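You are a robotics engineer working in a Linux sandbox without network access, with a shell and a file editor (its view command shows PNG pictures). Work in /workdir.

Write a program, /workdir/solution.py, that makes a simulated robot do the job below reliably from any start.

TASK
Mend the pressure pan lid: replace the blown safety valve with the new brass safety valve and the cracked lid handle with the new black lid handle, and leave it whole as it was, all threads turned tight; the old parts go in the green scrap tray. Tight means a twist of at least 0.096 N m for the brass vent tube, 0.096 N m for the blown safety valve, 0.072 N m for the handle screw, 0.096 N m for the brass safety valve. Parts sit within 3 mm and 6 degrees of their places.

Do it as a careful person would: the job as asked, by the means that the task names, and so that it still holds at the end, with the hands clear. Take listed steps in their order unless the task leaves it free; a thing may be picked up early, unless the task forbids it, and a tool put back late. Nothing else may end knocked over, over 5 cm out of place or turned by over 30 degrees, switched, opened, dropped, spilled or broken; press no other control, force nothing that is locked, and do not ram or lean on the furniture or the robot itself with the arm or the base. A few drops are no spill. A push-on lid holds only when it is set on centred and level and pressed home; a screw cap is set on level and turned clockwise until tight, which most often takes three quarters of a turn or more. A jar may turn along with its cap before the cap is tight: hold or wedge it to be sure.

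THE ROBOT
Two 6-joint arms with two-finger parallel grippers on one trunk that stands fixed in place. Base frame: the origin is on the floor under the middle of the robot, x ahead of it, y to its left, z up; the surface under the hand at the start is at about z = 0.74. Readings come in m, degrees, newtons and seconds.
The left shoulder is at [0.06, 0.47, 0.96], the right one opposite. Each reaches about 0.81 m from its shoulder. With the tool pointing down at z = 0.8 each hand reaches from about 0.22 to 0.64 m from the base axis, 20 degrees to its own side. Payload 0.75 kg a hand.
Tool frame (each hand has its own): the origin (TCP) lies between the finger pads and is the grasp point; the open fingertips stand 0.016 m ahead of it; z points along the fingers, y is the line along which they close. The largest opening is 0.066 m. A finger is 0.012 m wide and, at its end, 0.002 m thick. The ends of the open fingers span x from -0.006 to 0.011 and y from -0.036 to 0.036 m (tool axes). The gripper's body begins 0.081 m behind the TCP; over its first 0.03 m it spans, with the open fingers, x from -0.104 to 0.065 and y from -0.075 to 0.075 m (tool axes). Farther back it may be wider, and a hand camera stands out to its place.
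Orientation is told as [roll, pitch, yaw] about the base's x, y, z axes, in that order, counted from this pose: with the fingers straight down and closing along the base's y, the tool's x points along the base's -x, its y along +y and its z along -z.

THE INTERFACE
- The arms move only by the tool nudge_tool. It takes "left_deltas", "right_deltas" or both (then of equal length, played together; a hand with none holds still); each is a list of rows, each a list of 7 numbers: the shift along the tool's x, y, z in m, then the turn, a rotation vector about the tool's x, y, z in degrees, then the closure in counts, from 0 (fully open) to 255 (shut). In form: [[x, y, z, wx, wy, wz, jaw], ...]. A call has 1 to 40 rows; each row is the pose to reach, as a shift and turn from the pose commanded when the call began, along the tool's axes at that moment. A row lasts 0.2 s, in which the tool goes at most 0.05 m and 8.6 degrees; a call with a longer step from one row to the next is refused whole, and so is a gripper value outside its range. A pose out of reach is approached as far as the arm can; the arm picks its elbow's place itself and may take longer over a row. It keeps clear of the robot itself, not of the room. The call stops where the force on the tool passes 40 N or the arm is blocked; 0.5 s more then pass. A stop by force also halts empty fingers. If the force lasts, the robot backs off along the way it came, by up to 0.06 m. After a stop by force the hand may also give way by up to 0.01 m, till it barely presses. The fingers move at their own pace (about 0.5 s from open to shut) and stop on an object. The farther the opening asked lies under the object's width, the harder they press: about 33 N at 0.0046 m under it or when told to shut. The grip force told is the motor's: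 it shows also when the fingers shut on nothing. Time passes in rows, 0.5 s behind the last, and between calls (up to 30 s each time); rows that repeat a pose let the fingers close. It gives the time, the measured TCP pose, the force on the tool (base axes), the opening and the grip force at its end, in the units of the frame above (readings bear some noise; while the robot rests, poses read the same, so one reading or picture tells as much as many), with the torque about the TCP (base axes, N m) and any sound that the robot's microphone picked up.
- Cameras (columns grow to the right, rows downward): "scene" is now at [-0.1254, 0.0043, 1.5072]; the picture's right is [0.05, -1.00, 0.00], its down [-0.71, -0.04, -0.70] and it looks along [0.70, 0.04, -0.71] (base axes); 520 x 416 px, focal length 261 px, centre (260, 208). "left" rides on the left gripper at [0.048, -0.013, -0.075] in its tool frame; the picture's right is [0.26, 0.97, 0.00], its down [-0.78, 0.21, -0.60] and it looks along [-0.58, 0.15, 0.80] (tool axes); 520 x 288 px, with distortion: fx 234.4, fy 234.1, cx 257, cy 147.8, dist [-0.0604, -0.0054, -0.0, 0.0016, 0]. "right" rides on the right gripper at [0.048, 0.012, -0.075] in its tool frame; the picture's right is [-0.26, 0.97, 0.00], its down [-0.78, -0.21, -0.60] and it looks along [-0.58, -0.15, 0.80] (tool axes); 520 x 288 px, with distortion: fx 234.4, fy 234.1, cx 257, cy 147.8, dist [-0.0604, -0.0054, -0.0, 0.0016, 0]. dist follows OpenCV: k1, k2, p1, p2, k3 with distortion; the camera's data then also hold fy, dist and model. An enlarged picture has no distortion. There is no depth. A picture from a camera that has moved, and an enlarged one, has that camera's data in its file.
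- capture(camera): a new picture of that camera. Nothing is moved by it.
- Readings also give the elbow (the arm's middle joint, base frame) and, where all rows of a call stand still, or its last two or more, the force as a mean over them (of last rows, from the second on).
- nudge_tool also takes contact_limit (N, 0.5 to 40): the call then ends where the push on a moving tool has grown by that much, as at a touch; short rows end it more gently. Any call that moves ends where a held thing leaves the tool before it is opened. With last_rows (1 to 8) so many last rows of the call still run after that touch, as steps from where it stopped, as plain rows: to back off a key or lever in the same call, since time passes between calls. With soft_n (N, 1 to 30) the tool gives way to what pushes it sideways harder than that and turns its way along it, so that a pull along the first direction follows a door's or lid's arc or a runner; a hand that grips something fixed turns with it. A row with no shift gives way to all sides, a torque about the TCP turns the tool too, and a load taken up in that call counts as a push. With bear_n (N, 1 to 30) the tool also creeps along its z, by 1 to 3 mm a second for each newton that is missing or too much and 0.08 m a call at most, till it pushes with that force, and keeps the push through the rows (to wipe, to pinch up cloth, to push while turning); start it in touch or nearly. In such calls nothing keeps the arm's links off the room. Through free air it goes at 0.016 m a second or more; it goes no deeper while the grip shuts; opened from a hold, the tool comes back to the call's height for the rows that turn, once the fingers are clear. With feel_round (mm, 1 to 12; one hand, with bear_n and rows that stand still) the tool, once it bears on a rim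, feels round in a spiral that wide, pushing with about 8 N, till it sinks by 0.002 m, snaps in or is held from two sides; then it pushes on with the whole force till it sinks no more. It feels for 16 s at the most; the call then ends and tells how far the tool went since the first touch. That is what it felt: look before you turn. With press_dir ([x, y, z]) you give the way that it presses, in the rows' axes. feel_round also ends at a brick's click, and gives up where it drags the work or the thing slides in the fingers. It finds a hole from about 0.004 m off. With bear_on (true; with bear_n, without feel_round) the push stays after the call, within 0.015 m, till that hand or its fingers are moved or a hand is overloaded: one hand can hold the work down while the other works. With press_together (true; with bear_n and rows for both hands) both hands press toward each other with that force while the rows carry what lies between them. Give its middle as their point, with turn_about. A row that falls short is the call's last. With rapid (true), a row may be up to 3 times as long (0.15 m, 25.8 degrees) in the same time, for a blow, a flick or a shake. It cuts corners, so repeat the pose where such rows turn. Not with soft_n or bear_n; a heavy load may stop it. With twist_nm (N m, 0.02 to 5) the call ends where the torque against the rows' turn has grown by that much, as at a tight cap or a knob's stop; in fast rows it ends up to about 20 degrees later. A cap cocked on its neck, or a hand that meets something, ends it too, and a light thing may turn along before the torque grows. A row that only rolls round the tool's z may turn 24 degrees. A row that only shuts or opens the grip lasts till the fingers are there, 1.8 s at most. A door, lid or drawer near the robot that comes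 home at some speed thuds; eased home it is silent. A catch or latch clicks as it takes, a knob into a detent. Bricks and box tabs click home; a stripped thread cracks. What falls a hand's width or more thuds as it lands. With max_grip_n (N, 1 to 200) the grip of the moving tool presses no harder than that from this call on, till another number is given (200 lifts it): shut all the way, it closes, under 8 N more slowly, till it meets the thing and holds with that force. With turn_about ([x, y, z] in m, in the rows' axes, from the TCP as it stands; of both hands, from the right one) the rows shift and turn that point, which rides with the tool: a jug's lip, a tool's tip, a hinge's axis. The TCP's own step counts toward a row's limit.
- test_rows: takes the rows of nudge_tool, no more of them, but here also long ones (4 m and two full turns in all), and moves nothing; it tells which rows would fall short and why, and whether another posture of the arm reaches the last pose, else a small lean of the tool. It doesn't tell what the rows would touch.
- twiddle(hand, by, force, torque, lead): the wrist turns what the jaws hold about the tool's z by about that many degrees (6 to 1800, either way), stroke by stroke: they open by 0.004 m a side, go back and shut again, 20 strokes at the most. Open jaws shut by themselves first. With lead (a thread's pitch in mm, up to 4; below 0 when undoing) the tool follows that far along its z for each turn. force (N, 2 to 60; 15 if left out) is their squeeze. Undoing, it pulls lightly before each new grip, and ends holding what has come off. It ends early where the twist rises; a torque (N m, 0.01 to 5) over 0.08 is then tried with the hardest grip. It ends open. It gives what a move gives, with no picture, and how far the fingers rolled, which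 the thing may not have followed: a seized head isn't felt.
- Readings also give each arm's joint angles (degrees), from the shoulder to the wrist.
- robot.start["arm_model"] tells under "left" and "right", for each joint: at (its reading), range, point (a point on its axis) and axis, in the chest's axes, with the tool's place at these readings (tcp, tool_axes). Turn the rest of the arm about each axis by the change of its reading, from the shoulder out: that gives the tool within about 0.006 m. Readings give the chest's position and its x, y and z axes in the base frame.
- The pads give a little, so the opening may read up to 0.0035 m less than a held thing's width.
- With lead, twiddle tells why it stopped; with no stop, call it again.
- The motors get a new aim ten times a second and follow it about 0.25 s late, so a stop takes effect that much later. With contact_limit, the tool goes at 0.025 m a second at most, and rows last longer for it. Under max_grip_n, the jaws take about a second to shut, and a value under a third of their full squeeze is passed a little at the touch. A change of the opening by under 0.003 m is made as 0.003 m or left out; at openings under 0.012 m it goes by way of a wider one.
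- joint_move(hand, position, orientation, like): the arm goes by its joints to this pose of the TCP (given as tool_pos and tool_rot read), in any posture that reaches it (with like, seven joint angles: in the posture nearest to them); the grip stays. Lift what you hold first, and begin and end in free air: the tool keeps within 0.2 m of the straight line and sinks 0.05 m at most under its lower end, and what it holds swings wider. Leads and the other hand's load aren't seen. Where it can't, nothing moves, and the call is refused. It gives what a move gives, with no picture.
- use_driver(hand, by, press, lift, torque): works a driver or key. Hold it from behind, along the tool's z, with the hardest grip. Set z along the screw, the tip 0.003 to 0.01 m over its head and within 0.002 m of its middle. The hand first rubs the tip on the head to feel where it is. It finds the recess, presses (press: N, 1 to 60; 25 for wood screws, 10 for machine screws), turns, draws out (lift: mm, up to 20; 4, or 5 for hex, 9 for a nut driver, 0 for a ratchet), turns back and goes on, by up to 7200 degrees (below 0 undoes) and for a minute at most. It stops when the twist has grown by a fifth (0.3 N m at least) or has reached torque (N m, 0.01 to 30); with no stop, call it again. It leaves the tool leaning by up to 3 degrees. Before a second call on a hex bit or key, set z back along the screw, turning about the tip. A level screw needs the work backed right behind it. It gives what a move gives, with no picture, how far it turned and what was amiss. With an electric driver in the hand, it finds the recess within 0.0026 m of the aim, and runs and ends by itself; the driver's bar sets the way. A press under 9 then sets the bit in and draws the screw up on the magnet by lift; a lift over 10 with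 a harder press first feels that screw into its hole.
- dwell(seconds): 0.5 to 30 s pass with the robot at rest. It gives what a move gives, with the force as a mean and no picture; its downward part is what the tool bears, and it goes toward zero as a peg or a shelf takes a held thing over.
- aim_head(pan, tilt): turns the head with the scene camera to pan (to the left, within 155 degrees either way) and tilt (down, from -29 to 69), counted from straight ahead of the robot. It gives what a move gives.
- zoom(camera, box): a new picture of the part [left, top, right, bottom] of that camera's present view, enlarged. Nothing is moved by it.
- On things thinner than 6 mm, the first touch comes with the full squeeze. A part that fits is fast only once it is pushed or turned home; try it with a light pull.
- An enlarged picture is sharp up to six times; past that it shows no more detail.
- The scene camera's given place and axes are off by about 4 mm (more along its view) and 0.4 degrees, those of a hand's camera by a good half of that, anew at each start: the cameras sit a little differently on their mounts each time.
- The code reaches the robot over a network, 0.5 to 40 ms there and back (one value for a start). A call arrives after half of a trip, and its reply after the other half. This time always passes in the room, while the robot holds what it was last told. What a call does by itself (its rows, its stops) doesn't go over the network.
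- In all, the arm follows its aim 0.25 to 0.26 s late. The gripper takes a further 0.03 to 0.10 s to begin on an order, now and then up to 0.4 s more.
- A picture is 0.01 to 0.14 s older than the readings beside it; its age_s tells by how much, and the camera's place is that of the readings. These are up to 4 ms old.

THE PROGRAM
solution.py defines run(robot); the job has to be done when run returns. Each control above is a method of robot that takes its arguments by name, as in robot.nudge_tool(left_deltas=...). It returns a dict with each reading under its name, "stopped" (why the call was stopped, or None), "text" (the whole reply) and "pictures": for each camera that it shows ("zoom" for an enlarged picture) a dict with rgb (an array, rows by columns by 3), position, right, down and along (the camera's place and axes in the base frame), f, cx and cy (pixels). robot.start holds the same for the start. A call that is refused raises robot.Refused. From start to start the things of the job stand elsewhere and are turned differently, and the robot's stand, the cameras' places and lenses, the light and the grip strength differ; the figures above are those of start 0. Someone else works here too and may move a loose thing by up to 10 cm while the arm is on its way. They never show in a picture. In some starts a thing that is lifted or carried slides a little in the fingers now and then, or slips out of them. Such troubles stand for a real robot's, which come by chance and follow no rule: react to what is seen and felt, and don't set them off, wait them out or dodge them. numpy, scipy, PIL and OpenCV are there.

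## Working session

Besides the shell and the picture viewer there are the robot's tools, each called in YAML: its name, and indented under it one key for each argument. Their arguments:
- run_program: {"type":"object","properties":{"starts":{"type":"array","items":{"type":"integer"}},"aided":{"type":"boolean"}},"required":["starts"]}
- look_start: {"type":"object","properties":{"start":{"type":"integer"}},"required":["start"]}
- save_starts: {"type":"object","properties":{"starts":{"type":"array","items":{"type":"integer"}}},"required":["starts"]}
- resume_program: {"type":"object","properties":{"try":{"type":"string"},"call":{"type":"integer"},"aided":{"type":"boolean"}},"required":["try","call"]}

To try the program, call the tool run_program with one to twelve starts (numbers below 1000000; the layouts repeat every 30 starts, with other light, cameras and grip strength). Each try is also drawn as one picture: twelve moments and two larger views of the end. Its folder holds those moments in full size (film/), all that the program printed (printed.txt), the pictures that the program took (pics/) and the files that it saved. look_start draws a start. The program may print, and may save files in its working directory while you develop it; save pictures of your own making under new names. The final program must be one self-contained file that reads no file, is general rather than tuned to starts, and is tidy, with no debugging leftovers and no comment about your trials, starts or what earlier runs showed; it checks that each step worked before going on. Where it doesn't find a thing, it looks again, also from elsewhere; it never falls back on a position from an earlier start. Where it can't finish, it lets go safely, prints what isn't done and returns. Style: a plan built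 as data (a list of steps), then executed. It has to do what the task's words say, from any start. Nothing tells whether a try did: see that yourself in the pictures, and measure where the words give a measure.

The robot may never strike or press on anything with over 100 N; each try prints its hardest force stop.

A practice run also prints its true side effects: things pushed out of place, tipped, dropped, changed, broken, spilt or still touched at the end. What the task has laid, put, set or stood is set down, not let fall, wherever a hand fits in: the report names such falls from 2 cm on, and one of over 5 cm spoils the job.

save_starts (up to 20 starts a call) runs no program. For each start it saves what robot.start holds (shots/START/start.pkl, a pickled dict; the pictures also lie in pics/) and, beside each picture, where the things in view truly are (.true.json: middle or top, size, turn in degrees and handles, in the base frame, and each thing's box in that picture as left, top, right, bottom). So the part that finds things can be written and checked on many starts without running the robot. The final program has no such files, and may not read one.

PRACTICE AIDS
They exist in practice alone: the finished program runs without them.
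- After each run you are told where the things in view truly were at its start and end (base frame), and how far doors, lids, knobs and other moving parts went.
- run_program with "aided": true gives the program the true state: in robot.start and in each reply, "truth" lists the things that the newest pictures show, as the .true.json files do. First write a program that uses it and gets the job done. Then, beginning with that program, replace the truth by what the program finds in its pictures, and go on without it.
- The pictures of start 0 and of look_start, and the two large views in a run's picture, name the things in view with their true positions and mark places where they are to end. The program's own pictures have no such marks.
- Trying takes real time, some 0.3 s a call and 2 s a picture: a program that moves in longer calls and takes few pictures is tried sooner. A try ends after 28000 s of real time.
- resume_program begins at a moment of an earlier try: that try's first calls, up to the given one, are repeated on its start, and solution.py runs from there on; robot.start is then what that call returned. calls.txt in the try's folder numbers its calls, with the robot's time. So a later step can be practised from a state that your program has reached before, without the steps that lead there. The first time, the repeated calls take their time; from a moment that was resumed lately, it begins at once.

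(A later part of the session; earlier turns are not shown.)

```bash
cd /workdir; cat src/90_plan.py; cat exp/opt.py exp/dev.py exp/watch.py
```

```text
# ---------------------------------------------------------------- the plan

Step = namedtuple("Step", "text skill part details", defaults=(None, ()))
PLAN = [
    Step("find the things", Job.survey),
    Step("pull the lid within reach", Job.pull_in),
    Step("undo the outer screw", Job.undo, "outer screw"),
    Step("undo the inner screw", Job.undo, "inner screw"),
    Step("stand the inner screw in the rack", Job.shelve, "inner screw"),
    Step("stand the outer screw in the rack", Job.shelve, "outer screw"),
    Step("lay the guard in the repair tray", Job.store, "guard", ("left", "repair tray")),
    Step("lay the cracked handle in the scrap tray", Job.store, "cracked handle", ("right", "scrap tray")),
    Step("undo the blown valve", Job.undo, "blown valve"),
    Step("put the blown valve in the scrap tray", Job.store, "blown valve", ("right", "scrap tray")),
    Step("stand the new valve in its hole", Job.insert, "new valve"),
    Step("screw the new valve in", Job.run_down, "new valve"),
    Step("tighten the new valve", Job.tighten, "new valve"),
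    Step("put the new handle on", Job.mount, "new handle"),
    Step("put the guard on", Job.mount, "guard"),
    Step("stand the inner screw in its hole", Job.insert, "inner screw"),
    Step("stand the outer screw in its hole", Job.insert, "outer screw"),
    Step("screw the outer screw in", Job.run_down, "outer screw"),
    Step("screw the inner screw in", Job.run_down, "inner screw"),
    Step("tighten the inner screw", Job.tighten, "inner screw"),
    Step("tighten the outer screw", Job.tighten, "outer screw"),
    Step("slide the lid back", Job.put_back),
]
TRIES = 6


def execute(job, plan):
    """Work through the steps, each with several tries. Gives those that are left."""
    left, setbacks, shaken = list(plan), Counter(), False
    while left and setbacks[left[0].text] < TRIES:
        step = left[0]
        try:
            if shaken:
                job.recover()
            step.skill(job, *([job.things[step.part]] if step.part else []), *step.details)
            left, shaken = left[1:], False
        except Exception as trouble:
            print(f"Setback in '{step.text}': {trouble}")
            setbacks[step.text] += 1
            shaken = True
    return left


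def leave(job):
    """Let go of everything and take the hands away."""
    with suppress(Exception):
        job.empty_hands()
    for arm in job.arms:
        with suppress(Exception):
            job.park(arm)


def run(robot):
    job = Job(robot)
    left = execute(job, PLAN)
    leave(job)
    print("Not done: " + "; ".join(step.text for step in left) if left else "The lid is mended.")
STOP_AT[0]=None; MAX_SETBACKS[0]=10; DEADLINE[0]=6900

# ======== dev only
import pickle,time as _time,traceback,base64,builtins
np.set_printoptions(precision=1,suppress=True,linewidth=200)
CALLS=[]; PICS={}; LOOKS=[]; STATES={}; TRUTH={}; BASE=[0]; JOB=[None]; T0=_time.time(); LOG=open('log.txt','w')
def N(): return BASE[0]+len(CALLS)
def P(*a): builtins.print('#%d'%N(),*a,file=LOG); LOG.flush()
def print(*a): builtins.print(*a); P('>>>',*a)
def tw(a,b,about=(0,0,0)): return twist_of(inv(a)@b,np.array(about,float))*[1e3,1e3,1e3,1,1,1]
def note(truth):
    for t in truth or []:
        if 'centre' in t and not(t['name']=='pressure pan lid' and t['centre'][2]>0.84):
            TRUTH.setdefault(t['name'],{})
    for name in {t['name'] for t in truth or [] if 'centre' in t}:
        TRUTH[name]=(N(),[t for t in truth if t['name']==name and 'centre' in t])
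TRUE_NAME={'lid':'pressure pan lid','repair tray':'repair tray','scrap tray':'green scrap tray','cracked handle':'cracked lid handle','guard':'steel hand guard','inner screw':'handle screw','outer screw':'handle screw','blown valve':'blown safety valve','new valve':'brass safety valve','new handle':'black lid handle','screwdriver':'cross screwdriver'}
def true_of(thing):
    n,ts=TRUTH.get(TRUE_NAME[thing.name]) or (0,[])
    if not ts or N()-n>4: return ''
    pts=carry(thing.place,np.vstack([p.points for p in thing.kind.model])); mid=(pts.min(0)+pts.max(0))/2
    t=min(ts,key=lambda t:np.linalg.norm(np.array(t['centre'])-mid))
    return 'TRUE %s y%d t%d'%(' '.join('%d'%round(x*1e3) for x in t['centre']),t['yaw'],t['tilt'])
_call=Link.call
def _spy(s,control,**k):
    try: r=_call(s,control,**k)
    except s.robot.Refused as e: P('REFUSED',control,e); raise
    CALLS.append(dict(control=control,args=k,reply={a:v for a,v in r.items() if a not in('pictures','text')}))
    note(r.get('truth'))
    if r.get('stopped'): P('STOPPED',r['stopped'])
    extra=[l for l in r.get('text','').split('\n') if any(w in l for w in('sound','heard','microph'))]
    if extra: P('SOUND',extra)
    for c,p in r.get('pictures',{}).items():
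        if control in('capture','zoom'):
            p['id']=N(); PICS[N()]=dict(p,rgb=cv2.imencode('.jpg',np.asarray(p['rgb']),[cv2.IMWRITE_JPEG_QUALITY,96,cv2.IMWRITE_JPEG_SAMPLING_FACTOR,cv2.IMWRITE_JPEG_SAMPLING_FACTOR_444])[1].tobytes(),cam=k['camera'])
    return r
Link.call=_spy
_vi=View.__init__
def _v(s,picture,camera=None): _vi(s,picture,camera); s.id=picture.get('id')
View.__init__=_v
def ref(x): return None if x is None else getattr(x,'side',None) or x.name
ARMF=('offsets','doubt','learnt_at','mount','jaw','aim','touching','calibrated','shunned')
def state(job):
    return pickle.dumps(dict(call=N(),now={k:v for k,v in job.link.now.items() if k not in('pictures','text','truth','arm_model')},
        arms=[{n:getattr(a,n) for n in ARMF} for a in job.arms],
        things={n:{k:(ref(v) if k in('holder','viewer') else [(ref(h),x) for h,x in v] if k=='hints' else v) for k,v in t.__dict__.items() if k not in('kind','post')} for n,t in job.things.items()},
        job={k:v for k,v in job.__dict__.items() if isinstance(v,(np.ndarray,float,int,str,tuple)) and k not in('arms','bases')}))
def restore(job,blob,now=False):
    S=pickle.loads(blob); by=lambda n: None if n is None else job.things.get(n) or getattr(job,n)
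    if now: job.link.now=S['now']
    for a,d in zip(job.arms,S['arms']): a.__dict__.update(d); a.read()
    for n,d in S['things'].items(): job.things[n].__dict__.update({k:(by(v) if k in('holder','viewer') else [(by(h),x) for h,x in v] if k=='hints' else v) for k,v in d.items()})
    job.__dict__.update(S['job']); return S
def begin_of(robot):
    st={k:v for k,v in robot.start.items() if k not in('pictures','text')}
    st['pictures']={c:dict(p,rgb=np.zeros_like(np.asarray(p['rgb']))[...,:1].astype(bool).astype(np.uint8)) for c,p in robot.start['pictures'].items()}
    for p in st['pictures'].values(): p['shape']=p.pop('rgb').shape[:2]
    return st
def with_pictures(st):
    return dict(st,pictures={c:dict(p,rgb=np.zeros((*p['shape'],3),np.uint8)) for c,p in st['pictures'].items()})
BEGIN={}
def dump():
    pickle.dump(dict(calls=CALLS,base=BASE[0],looks=LOOKS,states=STATES,begin=BEGIN),open('calls.pkl','wb')); pickle.dump(PICS,open('pics.pkl','wb'))
LAST=[None]
_fa=find_any
def find_any(*a):
    out=_fa(*a); LAST[0]=(out[0].score,out[0].count,out[1]); return out
_sight=Bench.sight
def _s(s,arm,views,base,point,without=None):
    LOOKS.append(dict(n=N(),f='sight',state=state(s),arm=arm.side,views=[(v.id,v.camera) for v in views],thing=base.name,point=point,without=ref(without)))
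    old=inv(arm.place)@base.place; about=carry(inv(base.place),point); t=_time.time()
    ok=_sight(s,arm,views,base,point,without); LOOKS[-1].update(after=state(s),score=LAST[0][0])
    P('  sight',arm.side[0],base.name,'%.2f n%d w%d'%LAST[0],tw(old,inv(arm.place)@base.place,about),'offs',arm.offsets,'at %d %d y%.1f'%(*(base.place[:2,3]*1e3).round(),yaw_of(base.place)),true_of(base),'%.1fs'%(_time.time()-t)); return ok
Bench.sight=_s
_refit=Bench.refit
def _r(s,arm,views,thing,slacks):
    LOOKS.append(dict(n=N(),f='refit',state=state(s),arm=arm.side,views=[(v.id,v.camera) for v in views],thing=thing.name,slacks=slacks))
    old=thing.place; ok=_refit(s,arm,views,thing,slacks); LOOKS[-1].update(after=state(s),score=LAST[0][0])
    fr=arm.place if thing.holder is arm else thing.holder.place if thing.holder else np.eye(4)
    P('  refit',arm.side[0],thing.name,'%.2f n%d w%d'%LAST[0],'moved',twist_of(inv(fr)@thing.place@inv(old)@fr,carry(inv(fr)@old,thing.kind.focus))*[1e3,1e3,1e3,1,1,1],'on',ref(thing.holder),thing.seat[:3,3]*1e3,'y%d t%d'%(yaw_of(thing.seat),angle_between(thing.place[:3,2],UP)),true_of(thing)); return ok
Bench.refit=_r
def logged(cls,name,fmt):
    f=getattr(cls,name)
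    def g(s,*a,**k):
        n=N(); out=f(s,*a,**k); P(*fmt(s,out,N()-n,*a,**k)); return out
    setattr(cls,name,g)
logged(Arm,'settle',lambda s,o,n,goal,point=TIP,**k:('    settle',n,s.miss(goal,point)*[1e3,1e3,1e3,1,1,1]))
logged(Arm,'line_up',lambda s,o,n,goal,point=TIP,**k:('    line_up',n,s.miss(goal,point)*[1e3,1e3,1e3,1,1,1]))
logged(Arm,'plumb',lambda s,o,n,level,point=TIP:('    plumb off %.1f'%((s.height(point)-level)*1e3),'F',s.force))
logged(Arm,'sink',lambda s,o,n,level,point=TIP,*a,**k:('    sink',n,'left %.1f'%(o*1e3),'xyz',carry(s.place,point)*1e3,'F',s.force))
logged(Arm,'grip',lambda s,o,n,opening:('    grip',s.side[0],opening,'%.1f'%(o*1e3),s.link.now[s.side+'_grip_force']))
logged(Arm,'bear',lambda s,o,n,newtons=0:('    bear',newtons,'xyz',carry(s.place,TIP)*1e3,'F',s.force))
logged(Arm,'roll',lambda s,o,n,degrees,pace=23.5,**k:('    roll %.1f'%degrees,k,'q %.1f'%s.joints[5],'T %.3f'%s.torque,'op %.1f'%(s.opening*1e3)))
logged(Arm,'strokes',lambda s,o,n,starts,end:('    strokes',len(starts),'%.0f'%starts[0],end,'xyz',carry(s.place,TIP)*1e3,'F',s.force,'op %.1f T %.2f'%(s.opening*1e3,s.torque),'real',round(_time.time()-T0)))
logged(Arm,'calibrate',lambda s,o,n:('calibrated',s.side,s.mount[:3,3]*1e3))
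logged(Bench,'travel',lambda s,o,n,arm,goal,opening=None:('   travel',arm.side[0],n,'to',carry(goal,TIP)*1e3,'miss',arm.miss(goal,TIP)*[1e3,1e3,1e3,1,1,1]))
logged(Job,'wrench',lambda s,o,n,part,sign,needed:('  WRENCHED',part.name,sign,'calls',n,'wound %d'%part.wound,true_of(part)))
_tb=turn_between
def turn_between(a,b):
    o=_tb(a,b); P('  turn_between',o); return o
logged(Job,'trim',lambda s,o,n,arm,thing:('  trimmed',n,tw(s.lid.place,thing.place,thing.kind.foot)))
logged(Job,'set_down',lambda s,o,n,arm,thing:('  SET DOWN',thing.name,n,ref(thing.holder),thing.lost))
logged(Job,'straighten',lambda s,o,n,arm,thing:('  STRAIGHTENED',thing.name,n,'%.1f'%(s.misfit(thing)*1e3)))
logged(Job,'mount',lambda s,o,n,thing:('  mounted',thing.name,n,'%.1f'%(s.misfit(thing)*1e3)))
logged(Job,'lid_follows',lambda s,o,n,*a:('  follows',o,[round(x,2) for x in FITS[-2:]]))
logged(Job,'engage',lambda s,o,n,part,sign:('  engage',n,'rise %.1f wound %d'%(part.rise*1e3,part.wound),'tip',carry(inv(s.lid.place)@s.left.place,TIP)*1e3-part.seat[:3,3]*[1e3,1e3,0]))
FITS=[]; _fit=fit
def fit(*a,**k):
    o=_fit(*a,**k); FITS.append(o.score); return o
def lean(T): return round(angle_between(T[:3,2],-UP))
_seize=Hands.seize
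def _sz(s,arm,thing,c):
    T=thing.place@c.grip.tool; P(' TAKE',arm.side,thing.name,'cost %.1f'%c.cost,'lean',lean(T),'open',round(c.opening*1e3),'tip',carry(c.grip.tool,TIP)*1e3,'q',arm.posture(T).round()); _seize(s,arm,thing,c)
Hands.seize=_sz
_put=Hands.put
def _pt(s,arm,thing,spot,c):
    T=spot.place(c.seat)@inv(thing.seat); P(' PUT',arm.side,thing.name,ref(spot.holder),c.seat[:3,3]*1e3,round(yaw_of(c.seat)),'cost %.1f'%c.cost,'lean',lean(T),'open',round(c.opening*1e3),'q',arm.posture(T).round()); _put(s,arm,thing,spot,c)
Hands.put=_pt
class Halt(BaseException): pass
STOP_AT=[None]; MAX_SETBACKS=[99]; DEADLINE=[1e9]
def guarded(f):
    def g(job):
        try: f(job)
        except (Trouble,job.link.robot.Refused): dump(); raise
        except Exception as e: STATES['t%d'%N()]=state(job); P('BUG',traceback.format_exc()); raise Trouble('BUG '+repr(e))
    return g
Job.recover=guarded(Job.recover)
def traced(i,step):
    def skill(job,*a):
        if i==STOP_AT[0] or _time.time()-T0>DEADLINE[0]: raise Halt()
        STATES.setdefault(i,state(job)); P('STEP',i,step.text,'t',job.link.now['t'],'real',round(_time.time()-T0))
        try: step.skill(job,*a)
        except Trouble:
            STATES['t%d'%N()]=state(job); MAX_SETBACKS[0]-=1; dump()
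            if MAX_SETBACKS[0]<0: P(traceback.format_exc(limit=-3)); raise Halt()
            raise
        except (Halt,job.link.robot.Refused): raise
        except Exception as e:
            STATES['t%d'%N()]=state(job); MAX_SETBACKS[0]-=2; P('BUG',traceback.format_exc()); raise Trouble('BUG '+repr(e))
    return step._replace(skill=skill)
SAVED=None; FIRST=[0]
def run(robot):
    if SAVED: 
        robot.start.update({k:v for k,v in with_pictures(SAVED['begin']).items() if k in('arm_model','chest position','chest axes','pictures')})
    BEGIN.update(SAVED['begin'] if SAVED else begin_of(robot)); note(robot.start.get('truth'))
    job=JOB[0]=Job(robot)
    if SAVED: BASE[0]=restore(job,SAVED['state'])['call']
    try:
        extra(job)
        left=execute(job,[traced(i,s) for i,s in enumerate(PLAN)][FIRST[0]:])
        leave(job)
        print('left:',[s.text for s in left][:1],'real',round(_time.time()-T0))
    except Halt: print('halted; real',round(_time.time()-T0))
    except Exception: P(traceback.format_exc()); print('CRASH',traceback.format_exc()[-200:])
    finally: STATES['end']=state(job); dump()
def extra(job): pass

# ---- finder logging and drop tests
_locate=Finder.locate
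def _lc(s,b):
    FITS.clear(); _locate(s,b); P('located',b.name,b.seat[:3,3]*1e3,'y%.1f'%yaw_of(b.seat),np.round(np.array(FITS)*100),true_of(b))
Finder.locate=_lc
logged(Finder,'map_table',lambda s,o,n:('edges',(s.edges*1e3).round().tolist()))
logged(Finder,'guesses',lambda s,o,n,view,thing,postures,middle,half:('  guesses',view.id,middle[:2]*1e3,' '.join('%.2f@%d,%d'%(a,*(p[:2]*1e3)) for a,p in sorted(o,key=lambda g:-g[0])[:3])))
_ident=Finder.identify
def _id(s,t,point):
    LOOKS.append(dict(n=N(),f='identify',state=state(s),thing=t.name,point=point)); FITS.clear(); ok=_ident(s,t,point)
    P(' identify',t.name,point*1e3,'%.2f'%ok.score,*((carry(ok.place,t.kind.middle)*1e3,'t%d'%angle_between(ok.place[:3,2],UP)) if ok.score else ()),'TRUE',[(np.round(np.array(v['centre'])*1e3).tolist(),v['tilt']) for v in TRUTH.get(TRUE_NAME[t.name],(0,[]))[1]]); return ok
Finder.identify=_id
_search=Finder.search
def _se(s,t):
    P('SEARCH',t.name,[ (np.round(np.array(v['centre'])*1e3).tolist(),v['tilt']) for v in TRUTH.get(TRUE_NAME[t.name],(0,[]))[1]]); _search(s,t); P('FOUND',t.name,ref(t.holder),carry(t.place,t.kind.middle)*1e3,'t%d'%angle_between(t.place[:3,2],UP))
Finder.search=_se
logged(Fitting,'learn',lambda s,o,n:('  learnt',s.error*1e3,'height %.1f'%(s.height*1e3)))
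logged(Fitting,'sink',lambda s,o,n,height,spare=0.0:('  sunk to %.1f'%(s.height*1e3),'aside',(carry(s.arm.place,s.foot)-s.point(0))[:2]*1e3,'holes',(s.holes()[:,:2]*1e3).round(1).tolist()))
logged(Hands,'plug',lambda s,o,n,way:('  PLUGGED',way.thing.name,n,'%.1f'%(way.height*1e3)))
logged(Finder,'is_at',lambda s,o,n,thing,holder,seat:('  is_at',thing.name,ref(holder),o))
logged(Arm,'meets_body',lambda s,o,n,joints:('    meets_body',o))
```

```bash
cd /workdir; cat src/30_models.py src/50_things.py; cat src/40_arm.py
```

```text
# ---------------------------------------------------------------- the things, in mm
# Every part of the lid is drawn where it sits on the whole lid: origin on the table under the lid's
# middle, x along the handle. Screws and valves have their origin under the middle of the head.

def sections(*cuts):
    return [(x, side * y, z) for x, y, heights in cuts for side in (-1, 1) for z in heights]


def pair(corners, opening, **options):
    return [Solid([(x, side * (opening / MM / 2 + y), z) for x, y, z in corners], **options) for side in (-1, 1)]


def basin(half_x, half_y, corner, wall, top, chamfer=0):
    """A tray: its outline, its floor and its four walls."""
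    outline = [p for x in (-1, 1) for y in (-1, 1) for z, inset in ((0, chamfer), (2 * chamfer, 0), (top, 0))
               for p in circle(corner - inset, z, x * (half_x - corner), y * (half_y - corner), 24)]
    return ([Solid(outline, fold=60, blocks=False), box(-half_x + 3, half_x - 3, half_y - 3, 0, 4, weight=0)]
            + [box(side * half_x, side * (half_x - wall), half_y - corner / 2, 0, top, weight=0) for side in (-1, 1)]
            + [box(corner / 2 - half_x, half_x - corner / 2, wall / 2, 0, top, side * (half_y - wall / 2), weight=0)
               for side in (-1, 1)])


FINGER_END = [(-1.7, -0.07, 16), (8.34, -0.07, 16), (-1.7, 1.5, 16), (8.34, 1.5, 16)]
FINGER_TIP = FINGER_END + [(-12.2, 2.8, -14), (13, 2.8, -14), (-4, 19, -14), (14.2, 14.8, -14)]
FINGER = FINGER_END + [(-30.4, 7.8, -66), (21.1, 7.8, -66), (-8, 49.3, -66), (24.4, 37.8, -66)]
KNUCKLE = [(x, y, z) for y in (9, 27) for x, z in ((15, -24.5), (21.5, -39), (27.7, -51), (12, -70), (0, -70))]
FINGER_POINTS = np.vstack([samples(pair(FINGER_TIP, 0)[1:], 3.5 * MM), samples(pair(FINGER, 0)[1:] + pair(KNUCKLE, 0)[1:], 12 * MM)])
BODY_POINTS = MM * np.array([(x, y, -74) for x in np.linspace(-110, 70, 10) for y in np.linspace(-80, 80, 7)]
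                            + [(x, y, -115) for x in (-110, 70) for y in np.linspace(-80, 80, 7)]
                            + [(x, y, -57) for x in (45, 70) for y in (-35, 0, 35)])
TIP = np.array([0.0, 0.0, 16 * MM])


def fingers(opening):
    return pair(FINGER_TIP, opening, fold=180)


def hand(opening):
    return pair(FINGER, opening, weight=0) + pair(KNUCKLE, opening, weight=0)


def hand_points(opening):
    finger = FINGER_POINTS + (0, opening / 2, 0)
    return np.vstack([finger, finger * (1, -1, 1), BODY_POINTS])


SWAY = 0.03 * np.maximum(TIP[2] - 0.02 - hand_points(0.0)[:, 2], 0.0)

SCREW = [lathe([(4.6, 0), (4.6, 2.8), (3.72, 4)]), Ring(0, 0, 4, 2.8), lathe([(2, -18), (2.5, -17.3), (2.5, 0)], fold=60, weight=2)]
SLOT = MM * np.array([[[(r, side * y, 1.15 * r - 3.15) for r in np.linspace(0.9, 2.45, 6)] for side in (-1, 1)] for y in (0.54, 0.78)])
VALVE = [lathe([(10.35, 0), (10.35, 10.9)], n=6), lathe([(4.45, 10.9), (4.45, 12)]), lathe([(3.9, -7), (3.9, 0)])]
GUARD = [box(77, 121, 13, 50, 52), box(121, 123, 16.8, 50, 72)] + [Ring(x, 0, 52, 3.33) for x in (86, 110)]
HANDLE = [box(74, 124, 15, 36, 50),
          rounded(sections((36, 9.24, (53.2, 54.4)), (71.1, 11.94, (53.2, 54.4))), 3),
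          rounded(sections((127.5, 10.7, (36.1, 46)), (160.6, 8.07, (36.1, 46))), 4),
          rounded(sections((160.6, 8.07, (36.1, 46)), (242, 11.4, (36.1, 46)), (247.4, 9.25, (36.1, 46)),
                           (250.9, 5.7, (36.1, 46))), 4),
          rounded(sections((235.9, 7.55, (3, 36)), (245.2, 7.55, (3, 36))), 3)]
HANDLE += [Ring(x, 0, 50, 3.16) for x in (86, 110)]
LID = [lathe([(98.3, 0), (98.3, 17.9)], n=96), lathe([(88.05, 20.3), (75.1, 26.6)], n=96),
       lathe([(11, 26.7), (9.5, 36.4)]), lathe([(10.5, 28.7), (9.53, 36.4)], 46), Ring(46, 0, 36.4, 4.4),
       box(75.4, 121.8, 13.55, 21, 36), lathe([(14.67, 46.7), (14.67, 67.85), (7.8, 71.4)]), lathe([(7.8, 71.4), (7.8, 80.7)])]
LID += [part for x in (86, 110) for part in (lathe([(4.82, 36), (4.82, 39.8), (4, 41.45)], x), Ring(x, 0, 41.45, 2.6))]
STUDS, STUD_THREAD = 5.4 * MM, 2.65 * MM
RACK_TOP, RACK_HOLES = 19.0, ((-30.3, 3.1), (-70.4, 3.1), (-115.5, 4.45))
TRAY = basin(160, 110, 17, 5, 12.5) + [box(-134, -12.3, 13, 4, RACK_TOP), box(-66.3, -50.6, 19.5, 4, 40, 65.5)]
TRAY += [Ring(x, 0, RACK_TOP, radius, weight=2) for x, radius in RACK_HOLES]
SCRAP = basin(149.3, 79.2, 14, 4, 29, 2)
DRIVER = moved([lathe([(10, -101), (15.5, -95), (16, -55), (14, -30), (10.5, -17)], n=24, fold=180),
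                lathe([(10.5, -17), (11, -5), (7, 0)], n=24, fold=180), lathe([(2.5, 0), (2.5, 102)], n=12, fold=180)],
               pose((0, 0, 13 * MM), turn((0, 93.4, 0))))


# ---------------------------------------------------------------- what is known of the things

Grip = namedtuple("Grip", "tool width cost")
Thread = namedtuple("Thread", "pitch length period width opening leeway press")
Post = namedtuple("Post", "seat tool half rest")


def grips(pinches, pads):
    """All ways to hold a thing, each as the tool's pose in the thing's frame. A pinch is a point, the line
    to close along, the width there and a cost; a pad is where that point lies on the fingers, and a cost."""
    for point, line, width, cost in pinches:
        for y in (unit(line), -unit(line)):
            for angle in np.arange(0, 360, 7.5):
                x = turn(y * angle) @ unit(np.cross(y, UP + (1e-6, 0, 0)))
                rot = np.array([x, y, np.cross(x, y)]).T
                for across, deep, extra in pads:
                    tool = pose(np.array(point) * MM - rot @ (TIP + (across * MM, 0, -deep * MM)), rot)
                    yield Grip(tool, width * MM, cost + extra)


def round_about(point, angles, width, cost=0.0):
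    return [(point, turn((0, 0, angle))[:, 0], width, cost) for angle in angles]


class Kind:
    """One sort of thing: where to look at it (`focus`, in pictures so high), the point that goes first into
    its seat (`foot`), how to hold it, which of its sides can lie down, and from what slant it rocks onto the first."""

    def __init__(self, model, focus, spans, foot=(0, 0, 0), pinches=(), pads=(), downs=(), thread=None, slants=()):
        self.model, self.spans, self.thread = model, spans, thread
        self.focus, self.foot = np.array(focus) * MM, np.array(foot) * MM
        self.grips = list(grips(pinches, pads))
        self.spins = range(0, 360, thread.period or 30) if thread else [0]
        corners = np.vstack([part.points for part in model])
        self.size = np.ptp(corners, axis=0).max()
        self.points = samples(model, self.size / 16)
        self.body = np.vstack([part.middle + 0.6 * (samples([part], self.size / 5) - part.middle)
                               for part in model if part.blocks])
        faces, self.middle = ConvexHull(corners).equations[:, :3], (corners.min(0) + corners.max(0)) / 2

        def lying(tilt):
            return shift(*-carry(tilt, self.middle)[:2], -carry(tilt, corners)[:, 2].min()) @ tilt

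        self.rests = [lying(pose(rot=align(faces[(faces @ unit(down)).argmax()], -UP))) for down in downs]
        self.slants = [lying(pose(rot=turn((slant, 0, 0))) @ self.rests[0]) for slant in slants]
        self.leans = [lying(pose(rot=turn((0, tilt, 0))) @ spin(angle)) for tilt in (0, 22, 45, 65, 90, 115, 135, 158)
                      for angle in range(0, thread.period or 1, 30)] if thread else self.rests

    def turned(self, postures):
        """Postures in all the headings, some degrees apart, in which they look different."""
        def period(posture):
            return self.thread.period or 1 if self.thread and abs(posture[2, 2]) > 0.99 else 360
        return [spin(heading) @ posture for posture in postures for heading in range(0, period(posture), 15 if self.size < 0.1 else 5)]


X, Y = np.eye(3)[:2]
SCREWS = Kind(SCREW, (0, 0, -4), (0.10, 0.036), (0, 0, -18), round_about((0, 0, 1.5), range(0, 180, 30), 9.0),
              [(2.8, 4, 0), (5, 3.5, 0.8), (2.8, 2.2, 0.8), (5, 2, 1.4)], [(1, 0, -0.1), UP],
              Thread(0.8 * MM, 4.8 * MM, None, 9 * MM, 0.013, 1.2 * MM, 6))
VALVES = Kind(VALVE, (0, 0, 3), (0.10, 0.04), (0, 0, -7),
              round_about((0, 0, 5.5), (30, 90, 150), 17.9) + round_about((0, 0, 5.5), (0, 60, 120), 20.7, 2.0),
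              [(2, 6, 0), (4, 4, 0.4), (5, 2.5, 1.0)], [-UP, (0.866, 0.5, 0), UP], Thread(1.3 * MM, 4.0 * MM, 60, 18 * MM, 0.028, 1.6 * MM, 14))
GUARDS = Kind(GUARD, (105, 0, 54), (0.11, 0.055), (98, 0, 50),
              [((122, 0, 63), Y, 33.6, 0), ((100, 0, 51), Y, 26, 3), ((88, 0, 51), UP, 2, 3), ((122, 0, 64), X, 2, 3)],
              [(2.5, 6, 0), (4, 3, 1)], [-UP, X, Y, -Y, (-0.41, 0, 0.91)])
HANDLES = Kind(HANDLE, (112, 0, 48), (0.2, 0.075), (98, 0, 36),
               [((x, 0, z), line, width, cost) for x, z, cost in ((112, 44, 0), (140, 41, 0.3), (175, 41, 0.5))
                for line, width in ((Y, 30), (UP, 16))] + [((240.5, 0, 8), X, 15.3, 3)],
               [(3, 5.5, 0), (4, 3, 1)], [(-0.2, 0, -1), Y, -Y, UP], slants=(-14, 14))
LIDS = Kind(LID, (85, 0, 45), (0.2, 0.06), pinches=[((95, 0, 40), Y, 30, 0)], pads=[(3, 10, 0), (3, 3, 1)])
TRAYS = Kind(TRAY, (-50, 0, 19), (0.2, 0.06))
SCRAPS = Kind(SCRAP, (0, 0, 15), (0.3,))
DRIVERS = Kind(DRIVER, (-50, 0, 15), (0.2,))


STEEL = (-0.5, 0.5), (-0.1, 0.3), (28, 256)
BRASS = (0.4, 1.6), (0.15, 0.7), (25, 256)
SOOTY = (-0.3, 0.6), (-0.1, 0.35), (0, 80)
BLACK = (-0.6, 0.35), (-0.1, 0.3), (0, 80)
FADED = (-0.2, 0.5), (-0.1, 0.25), (25, 140)


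def work_pose(x, z, lean=0.0):
    return shift(x * MM, 0, z * MM) @ pose(rot=turn((0, -lean, 0)) @ DOWNWARD) @ shift(0, 0, -TIP[2])


INNER = Post(shift(86 * MM, 0, 52 * MM), work_pose(87.2, 52.4), 19, 0)
OUTER = Post(shift(110 * MM, 0, 52 * MM), work_pose(110.2, 53.6, 8), 19, 4)
VENT = Post(shift(46 * MM, 0, 36.4 * MM), work_pose(47, 39.3), 30, 0)


class Thing:
    """A thing and its `seat` on its `holder`: a tray, the lid, an arm or, without one, the table."""

    def __init__(self, name, kind, tint=None, holder=None, seat=None, post=None, seen=True):
        self.name, self.kind, self.tint, self.holder, self.seat, self.post = name, kind, tint, holder, seat, post
        self.seen, self.lost, self.tries = seen, False, 0
        self.viewer, self.stray, self.slots, self.hints, self.misses = None, None, None, [], []
        self.wound = self.full if post and holder else 0.0

    @property
    def full(self):
        """The degrees that take a screw or valve from the start of its thread to its seat; `wound` counts them."""
        return 360 * self.kind.thread.length / self.kind.thread.pitch

    @property
    def rise(self):
        return self.seat[2, 3] - self.post.seat[2, 3]

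    @property
    def place(self):
        return self.seat if self.holder is None else self.holder.place @ self.seat

    @property
    def focus(self):
        return carry(self.place, self.kind.focus)

    def put(self, holder, place):
        self.holder, self.seat = holder, place if holder is None else inv(holder.place) @ place


class Spot:
    """Where a thing is to go: any of some seats on a holder, `depth` deep in a hole, which may lead through
    some loose `plates`. A hole wants an upright hand."""

    def __init__(self, holder, seats, depth=0.0, plates=()):
        self.holder, self.seats, self.depth, self.plates = holder, seats, depth, plates
        self.fuss = 3.2 if depth else 1.0

    def place(self, seat):
        return seat if self.holder is None else self.holder.place @ seat


class Lost(Trouble):
    """A thing is not where it was thought to be."""

    def __init__(self, thing):
        super().__init__(f"the {thing.name} is not where it was")
        thing.lost, thing.hints = True, [(thing.holder, thing.seat)]


# ---------------------------------------------------------------- the arms

JOINTS = [0, 1, 3, 4, 5, 6]
LEAD_UP = np.array([0.10, 0.52, 0.32, 0.10, 0.12, 0.10])
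LEAD_DOWN = np.array([0.10, 0.98, 0.30, 0.10, 0.12, 0.10])
MOST_LEAD = np.array([1.0, 2.5, 1.5, 0.6, 0.6, 0.6])
LEAD_AT_REST = (LEAD_UP - LEAD_DOWN) / 2
SOFTNESS = np.array([0.1, 0.22, 0.18, 0.0, 0.0, 0.0])
OFFSET_DOUBT = np.array([1.0, 1.0, 1.0, 2.0, 2.0, 2.0])
STICK = np.array([0.08, 0.12, 0.12, 0.10, 0.10, 0.10])
JOINT_CHOICES = [[j for j in range(6) if k >> j & 1] for k in range(1, 64)]
SHUT = 255.0
WRIST = np.array([0.0, 0.0, -0.2])


def jaw_for(opening):
    return float(np.interp(opening / MM, [0.0, 11.8, 14.0, 26.9, 45.1, 66.1], [SHUT, 210, 200, 150, 80, 0]))


class Trouble(Exception):
    """A step did not work."""


class Link:
    """Calls the robot and keeps its newest readings."""

    def __init__(self, robot):
        self.robot, self.now, self.arms = robot, robot.start, []

    def call(self, control, **arguments):
        reply = getattr(self.robot, control)(**arguments)
        if "left_tool_pos" in reply:
            self.now = reply
            for arm in self.arms:
                arm.read()
        return reply

    def picture(self, camera):
        return self.call("capture", camera=camera)["pictures"][camera]

    def enlarged(self, camera, lens, point, span):
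        """A picture that is about `span` high at a point. `lens` is the camera's whole view."""
        times = min(lens.height / (span * lens.scale(point)), 6.0)
        if times < 1.1:
            return self.picture(camera)
        half = np.array([lens.width, lens.height]) / times / 2
        middle = np.clip(lens.project(point), half, (lens.width, lens.height) - half)
        corners = [float(x) for x in (*(middle - half), *(middle + half))]
        return self.call("zoom", camera=camera, box=corners)["pictures"]["zoom"]


class Chain:
    """The kinematics of one arm, angles in degrees."""

    def __init__(self, model, chest):
        self.zero = np.array(model["at"])[JOINTS]
        self.limits = np.array(model["range"])[JOINTS]
        self.points = carry(chest, np.array(model["point"])[JOINTS])
        self.axes = unit(np.array(model["axis"])[JOINTS]) @ chest[:3, :3].T
        u, _, v = np.linalg.svd(np.array(model["tool_axes"]).T)
        self.end = chest @ pose(model["tcp"], u @ v)

    def walk(self, joints):
        """The tool's pose, and a point on each joint's axis with its direction."""
        motion, points, axes = np.eye(4), [], []
        for point, axis, angle in zip(self.points, self.axes, joints - self.zero):
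            points.append(carry(motion, point)), axes.append(motion[:3, :3] @ axis)
            rot = turn(axis * angle)
            motion = motion @ pose(point - rot @ point, rot)
        return motion @ self.end, np.array(points), np.array(axes)

    def forward(self, joints):
        return self.walk(joints)[0]

    def slopes(self, joints, point):
        """How a point that rides with the tool shifts (m) and turns (degrees) for a degree of each joint."""
        _, points, axes = self.walk(joints)
        return np.vstack([np.radians(np.cross(axes, point - points)).T, axes.T])

    def solve(self, goal, joints):
        """The joint angles nearest to the given ones that reach a pose, or None."""
        joints, weights = np.array(joints, float), np.array([300.0] * 3 + [1.0] * 3)
< truncated lines 299-346 >
...elf.reading("joint angles")[JOINTS]
        solved = self.chain.solve(self.told, angles)
        self.joints = angles if solved is None else solved
        self.opening = float(self.reading("opening"))
        self.force = self.reading("mean force" if f"{self.side}_mean force" in self.link.now else "wrist_force")
        self.torque = float(-self.reading("torque") @ rot[:, 2])

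    def felt_lead(self):
        """How far the commands lead the joints, by the force reading. Friction shows in it only by half."""
        wrist = self.chain.walk(self.joints)[1][4]
        torques = -np.degrees(self.force @ self.chain.slopes(self.joints, wrist)[:3])
        return SOFTNESS * torques * (1 if self.touching else 2)

    @property
    def place(self):
        return self.chain.forward(self.joints + self.offsets)

    def distance(self, points):
        """How far points lie from the shoulder, seen from above."""
        return np.linalg.norm((points - self.chain.points[0])[..., :2], axis=-1)

    def joints_for(self, goal, near):
        joints = self.chain.solve(goal, near + self.offsets)
        return None if joints is None else joints - self.offsets

    def posture(self, goal):
        """The joint angles that reach a pose with the elbow up and the wrist bent down, or None."""
        links, joints = self.chain, self.chain.zero.copy()
        if self.distance(carry(goal, WRIST)) > 0.59:
            return None
        bearings = [np.degrees(np.arctan2(*(a[:3, 3] - links.points[0])[1::-1])) for a in (links.end, goal)]
        joints[0] += (bearings[1] - bearings[0]) * np.sign(links.axes[0][2])
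        here, _, axes = links.walk(joints)
        rest = goal[:3, :3] @ (align(here[:3, 2], goal[:3, 2]) @ here[:3, :3]).T
        joints[5] += turn_of(rest) @ goal[:3, 2] * np.sign(axes[5] @ here[:3, 2])
        joints = self.joints_for(goal, joints)
        if joints is None:
            return None
        joints[5] = wrap(joints[5])
        inside = (joints > links.limits[:, 0] + 4) & (joints < links.limits[:, 1] - 4)
        return joints if inside.all() and joints[0] < 70 and joints[2] > 25 and joints[4] > 8 and abs(joints[3]) < 110 else None

    def meets_body(self, joints):
        """Asks the robot whether its own body would keep the hand from a pose, or leave it little room."""
        way = [shift(0.02, 0, 0.05) @ self.chain.forward(self.aim + share * (joints - self.aim)) for share in (0.33, 0.67, 1)]
        rows = self.rows(way + [shift(-7 * MM) @ self.chain.forward(joints)], [self.jaw] * 4)
        return "4 (" in self.link.call("test_rows", **rows)["text"]

    def strain(self, goal):
        """How awkward a pose is for the arm: 0 where it is easy, infinite out of reach or at the robot's own
        body. Poses like those in which something went wrong count as awkward."""
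        joints, body = self.posture(goal), carry(goal, (0, 0, -0.07))
        if joints is None or body[0] < 0.28 and body[2] < 0.9 and (body[0] < 0.22 or self.meets_body(joints)):
            return np.inf
        mishaps = sum(distance < 0.03 and angle < 14 for distance, angle in (gap(goal, tool) for tool in self.shunned))
        over = np.array([3 * (joints[0] - 64), 72 - joints[2], joints[2] - 140, 35 - joints[4], joints[4] - 110,
                         abs(joints[3]) - 55, abs(joints[5]) - 145])
        return float(((np.maximum(over, 0) / 12) ** 2).sum() + (joints[5] / 250) ** 2 + 2.5 * mishaps)

    # ------------------------------------------------------------ moving

    def set_jaw(self, opening):
        if opening is not None:
            self.jaw = jaw_for(opening)

    def rows(self, poses, jaws):
        """The argument of a call that leads the tool through poses, as the robot reads them."""
        steps = inv(self.chain.forward(self.aim)) @ np.array(poses)
        return {f"{self.side}_deltas": [[float(x) for x in (*step[:3, 3], *turn_of(step[:3, :3]), jaw)]
                                        for step, jaw in zip(steps, jaws)]}

    def play(self, aims, jaws=None, **options):
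        """One call through the given joint commands. Gives why it was stopped, or None."""
        rows = self.rows([self.chain.forward(aim) for aim in aims], jaws or [self.jaw] * len(aims))
        stopped = self.link.call("nudge_tool", **rows, **options)["stopped"]
        lead = self.felt_lead()
        if not stopped:
            asked = aims[-1] - self.joints
            lead = asked if self.touching else np.where(SOFTNESS > 0, (asked + lead) / 2, np.clip(asked, -LEAD_UP, LEAD_UP))
        self.aim = self.joints + np.clip(lead, -MOST_LEAD, MOST_LEAD)
        return stopped

    def run(self, aims, jaws=None):
        stopped = self.play(aims, jaws)
        if stopped:
            raise Trouble(f"the {self.side} arm stopped: {stopped}")

    def route(self, goals, pace, turn_pace):
        """Joint commands along straight lines through the goals, each joint led by what it sticks."""
        aims, here, joints, lead = [], self.place, self.joints, self.aim - self.joints
        for goal in goals:
            length, angle = gap(here, goal)
            rows = int(max(1, np.ceil(length / pace), np.ceil(angle / turn_pace)))
            for row in range(1, rows + 1):
                reached = self.joints_for(between(here, goal, row / rows), joints)
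                if reached is None:
                    raise Trouble(f"a place is out of the {self.side} arm's reach")
                way = reached - joints
                lead = lead + np.minimum(np.abs(way) * rows / 0.1, 1) * (np.where(way > 0, LEAD_UP, -LEAD_DOWN) - lead)
                aims.append(reached + lead)
                joints = reached
            here = goal
        return aims

    def move(self, *goals, opening=None, pace=0.025, turn_pace=6.0):
        self.set_jaw(opening)
        self.touching = False
        aims = self.route(goals, pace, turn_pace)
        for part in np.array_split(np.array(aims), int(np.ceil(len(aims) / 24))):
            self.run(list(part))

    def push(self, newtons):
        """What the joint commands must lead by to press straight down."""
        return -newtons * SOFTNESS * np.degrees(self.chain.slopes(self.joints, self.told[:3, 3])[2])

    def bear(self, newtons=0.0):
        """Take the strain off the joints, so that they don't creep on, and leave a push straight down."""
        self.touching = newtons > 0
        self.play([self.joints + LEAD_AT_REST + self.push(newtons)] * 3)

    def step(self, chosen, by, rows=1):
        """Turn only the chosen joints."""
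        aim, way = self.joints + LEAD_AT_REST, np.zeros(6)
        aim[chosen] = self.joints[chosen] + np.where(by > 0, LEAD_UP[chosen], -LEAD_DOWN[chosen])
        way[chosen] = by
        rows = max(rows, int(np.ceil(np.abs(by).sum() / 3)))
        self.run([aim + way * min(row / rows, 1) for row in range(rows + 2)])

    def slopes(self, point):
        return self.chain.slopes(self.joints + self.offsets, carry(self.place, point))

    def miss(self, goal, point):
        """The shift and turn, in the base frame, that would take a point of the tool to its goal."""
        return twist_of(goal @ inv(self.place), carry(self.place, point))

    def settle(self, goal, point=TIP, within=1.2 * MM):
        """Small steps, each by the joints that suit it best, till the tool is near its goal."""
        self.touching = False
        weights = np.array([1 / within] * 3 + [1.5] * 3)
        for _ in range(4):
            want, slopes = self.miss(goal, point) * weights, self.slopes(point) * weights[:, None]
            if np.abs(want).max() < 1:
                break
            options = []
            for chosen in JOINT_CHOICES:
                part = slopes[:, chosen]
                step = np.linalg.lstsq(part, want, rcond=None)[0]
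                options.append((((part @ step - want) ** 2).sum() + ((part * STICK[chosen]) ** 2).sum(), chosen, step))
            _, chosen, step = min(options, key=lambda option: option[0])
            self.step(chosen, 0.9 * step)
        if np.linalg.norm(self.miss(goal, point)[:3]) > 0.01:
            raise Trouble(f"the {self.side} hand does not get to its place")

    def line_up(self, goal, point=TIP, sinking=False, within=0.35 * MM):
        """Turn the wrist, which hardly sticks, till a point of the tool is right over its goal, or till
        `sink` would take it there."""
        self.touching = False
        weights = np.array([1 / within, 1 / within, 2.5])
        for _ in range(7):
            miss, slopes = self.miss(goal, point), self.slopes(point)
            way = slopes[:, 1] / slopes[2, 1] if sinking else np.eye(6)[2]
            miss = (miss - way * miss[2])[[0, 1, 5]] * weights
            slopes = (slopes - np.outer(way, slopes[2]))[[0, 1, 5], 3:] * weights[:, None]
            if np.abs(miss).max() < 1:
                break
            by = np.linalg.solve(slopes.T @ slopes + 0.3 * np.eye(3), slopes.T @ miss)
            useful = np.abs(by) * np.linalg.norm(slopes, axis=0) > 0.4
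            if useful.any():
                self.step(np.arange(3, 6)[useful], by[useful])

    def height(self, point=TIP):
        return carry(self.place, point)[2]

    def plumb(self, level, point=TIP):
        """Take a point straight up or down to a height, by the shoulder and the wrist alone."""
        way = level - self.height(point)
        self.touching = False
        by = np.linalg.lstsq(self.slopes(point)[:3, [1, 3, 4]], way * UP, rcond=0.05)[0]
        self.step([1, 3, 4], by, rows=1 + int(abs(way) / (3 * MM)))

    def sink(self, level, point=TIP, spare=0.0):
        """Lower a point to a height by the shoulder alone, pressing lightly on what stops it. Gives how
        far above that height it stays."""
        for extra in (0.0, spare):
            way = level - self.height(point)
            if way < -0.3 * MM:
                self.touching = True
                self.step([1], np.array([(way - extra) / self.slopes(point)[2, 1]]), rows=1 + int(-way / (2.5 * MM)))
        return self.height(point) - level

    def grip(self, opening):
        """Move only the fingers. Gives the opening reached."""
        self.set_jaw(opening)
        self.play([self.aim] * 2)
        return self.opening

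    def rolled(self, degrees):
        """The present command with the hand rolled clockwise, as seen from above."""
        _, _, axes = self.chain.walk(self.joints)
        return self.aim + np.r_[np.zeros(5), degrees * np.sign(axes[5] @ self.told[:3, 2])]

    def roll_rows(self, start, end, jaw, pace=23.5, push=0.0):
        steps = max(1, int(np.ceil(abs(end - start) / pace)))
        return [(self.rolled(start + (end - start) * (k + 1) / steps) + push, jaw) for k in range(steps)]

    def strokes(self, starts, end):
        """For each start: roll there with open fingers, grip and roll to `end`, in degrees from the present roll.
        Ends holding. Gives why it was stopped, or None."""
        rows, angle = [], 0.0
        for start in starts:
            rows += self.roll_rows(angle, angle, self.jaw) + self.roll_rows(angle, start, self.jaw) + self.roll_rows(start, start, SHUT)
            rows += self.roll_rows(start, end, SHUT) + self.roll_rows(end, end, SHUT)
            angle = end
        return self.play(*zip(*rows))

    def roll(self, degrees, pace=23.5, **options):
        """Roll clockwise and stay. Gives why the roll was stopped, or None."""
        aims = [aim for aim, _ in self.roll_rows(0.0, degrees, self.jaw, pace)]
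        return self.play(aims + aims[-1:], **options)

    # ------------------------------------------------------------ seeing

    def views(self, point, *spans):
        """Pictures that are about so high at a point."""
        self.lens.camera = self.place @ self.mount
        return [View(self.link.enlarged(self.side, self.lens, point, span), self.lens.camera) for span in spans]

    def in_view(self):
        """The hand, as something that hides other things."""
        return hand(self.opening), self.place, 0.5 * MM

    def sight(self, views, model, place, about, strays, others, riders):
        """Fit a thing that lies level, and improve the joint offsets by it. Each of `strays` is a guess at
        how far (m, degrees) it may lie from `place`; the later ones serve where the first fits poorly."""
        doubt = np.zeros((10, 10))
        doubt[:6, :6] = self.doubt
        if self.learnt_at is not None:
            travel = np.abs(self.joints - self.learnt_at)
            doubt[:6, :6] += np.diag(0.02 ** 2 + (0.004 * travel) ** 2 + (0.002 * travel[:5].sum()) ** 2)
        slopes = np.zeros((6, 10))
        slopes[:, :6] = -self.chain.slopes(self.joints + self.offsets, carry(place, about))
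        slopes[:3, 6:9], slopes[5, 9] = np.eye(3), 1.0
        slopes = np.kron(np.eye(2), place[:3, :3].T) @ slopes
        priors = [doubt + np.diag([0.0] * 6 + [far, far, 0.4 * MM, turned]) ** 2 for far, turned in strays]
        spreads = [slopes @ prior @ slopes.T + doubts(0.2 * MM, 0.1) for prior in priors]
        seen, which = find_any(views, model, place, spreads, about, others, riders)
        if seen.score < FAIR:
            return seen
        gain = priors[which] @ slopes.T @ np.linalg.inv(spreads[which])
        change = gain @ twist_of(inv(place) @ seen.place, about)
        self.doubt = (priors[which] - gain @ (spreads[which] - seen.doubt) @ gain.T)[:6, :6]
        before = self.place
        self.offsets, self.learnt_at = self.offsets + change[:6], self.joints
        for view in views:
            view.camera = self.place @ self.mount
        found = self.place @ inv(before) @ seen.place
        level = spin(yaw_of(found))
        return seen._replace(place=pose(carry(found, about) - carry(level, about)) @ level)

    def calibrate(self):
        """Find how the camera sits on its mount, from how it sees the fingers."""
        about, groups = np.array([0.003, 0, 0.016]), []
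        for opening in (0.014, 0.05):
            self.grip(opening)
            tips = [about] if opening < 0.02 else [about + (0, side * self.opening / 2, 0) for side in (-1, 1)]
            views = [self.views(carry(self.place, tip - (0, 0, 0.006)), 0.034)[0] for tip in tips]
            for view in views:
                view.camera, view.model = self.mount, fingers(self.opening)
            groups += views
        tries = [fit(groups, None, place, doubts(3 * MM, 0.25), self.mount[:3, 3], expected=np.eye(4), start=3 * MM)
                 for _, place in seek(groups[0], groups[0].model, [np.eye(4)], 7 * MM, about, grain=0.3 * MM)]
        best = fit(groups, None, max(tries, key=score_of).place, doubts(15 * MM, 0.25), self.mount[:3, 3],
                   expected=np.eye(4), start=0.6 * MM)
        if best.score < FAIR:
            raise Trouble(f"the {self.side} camera does not show the fingers clearly")
        self.mount, self.calibrated = inv(best.place) @ self.mount, True
```

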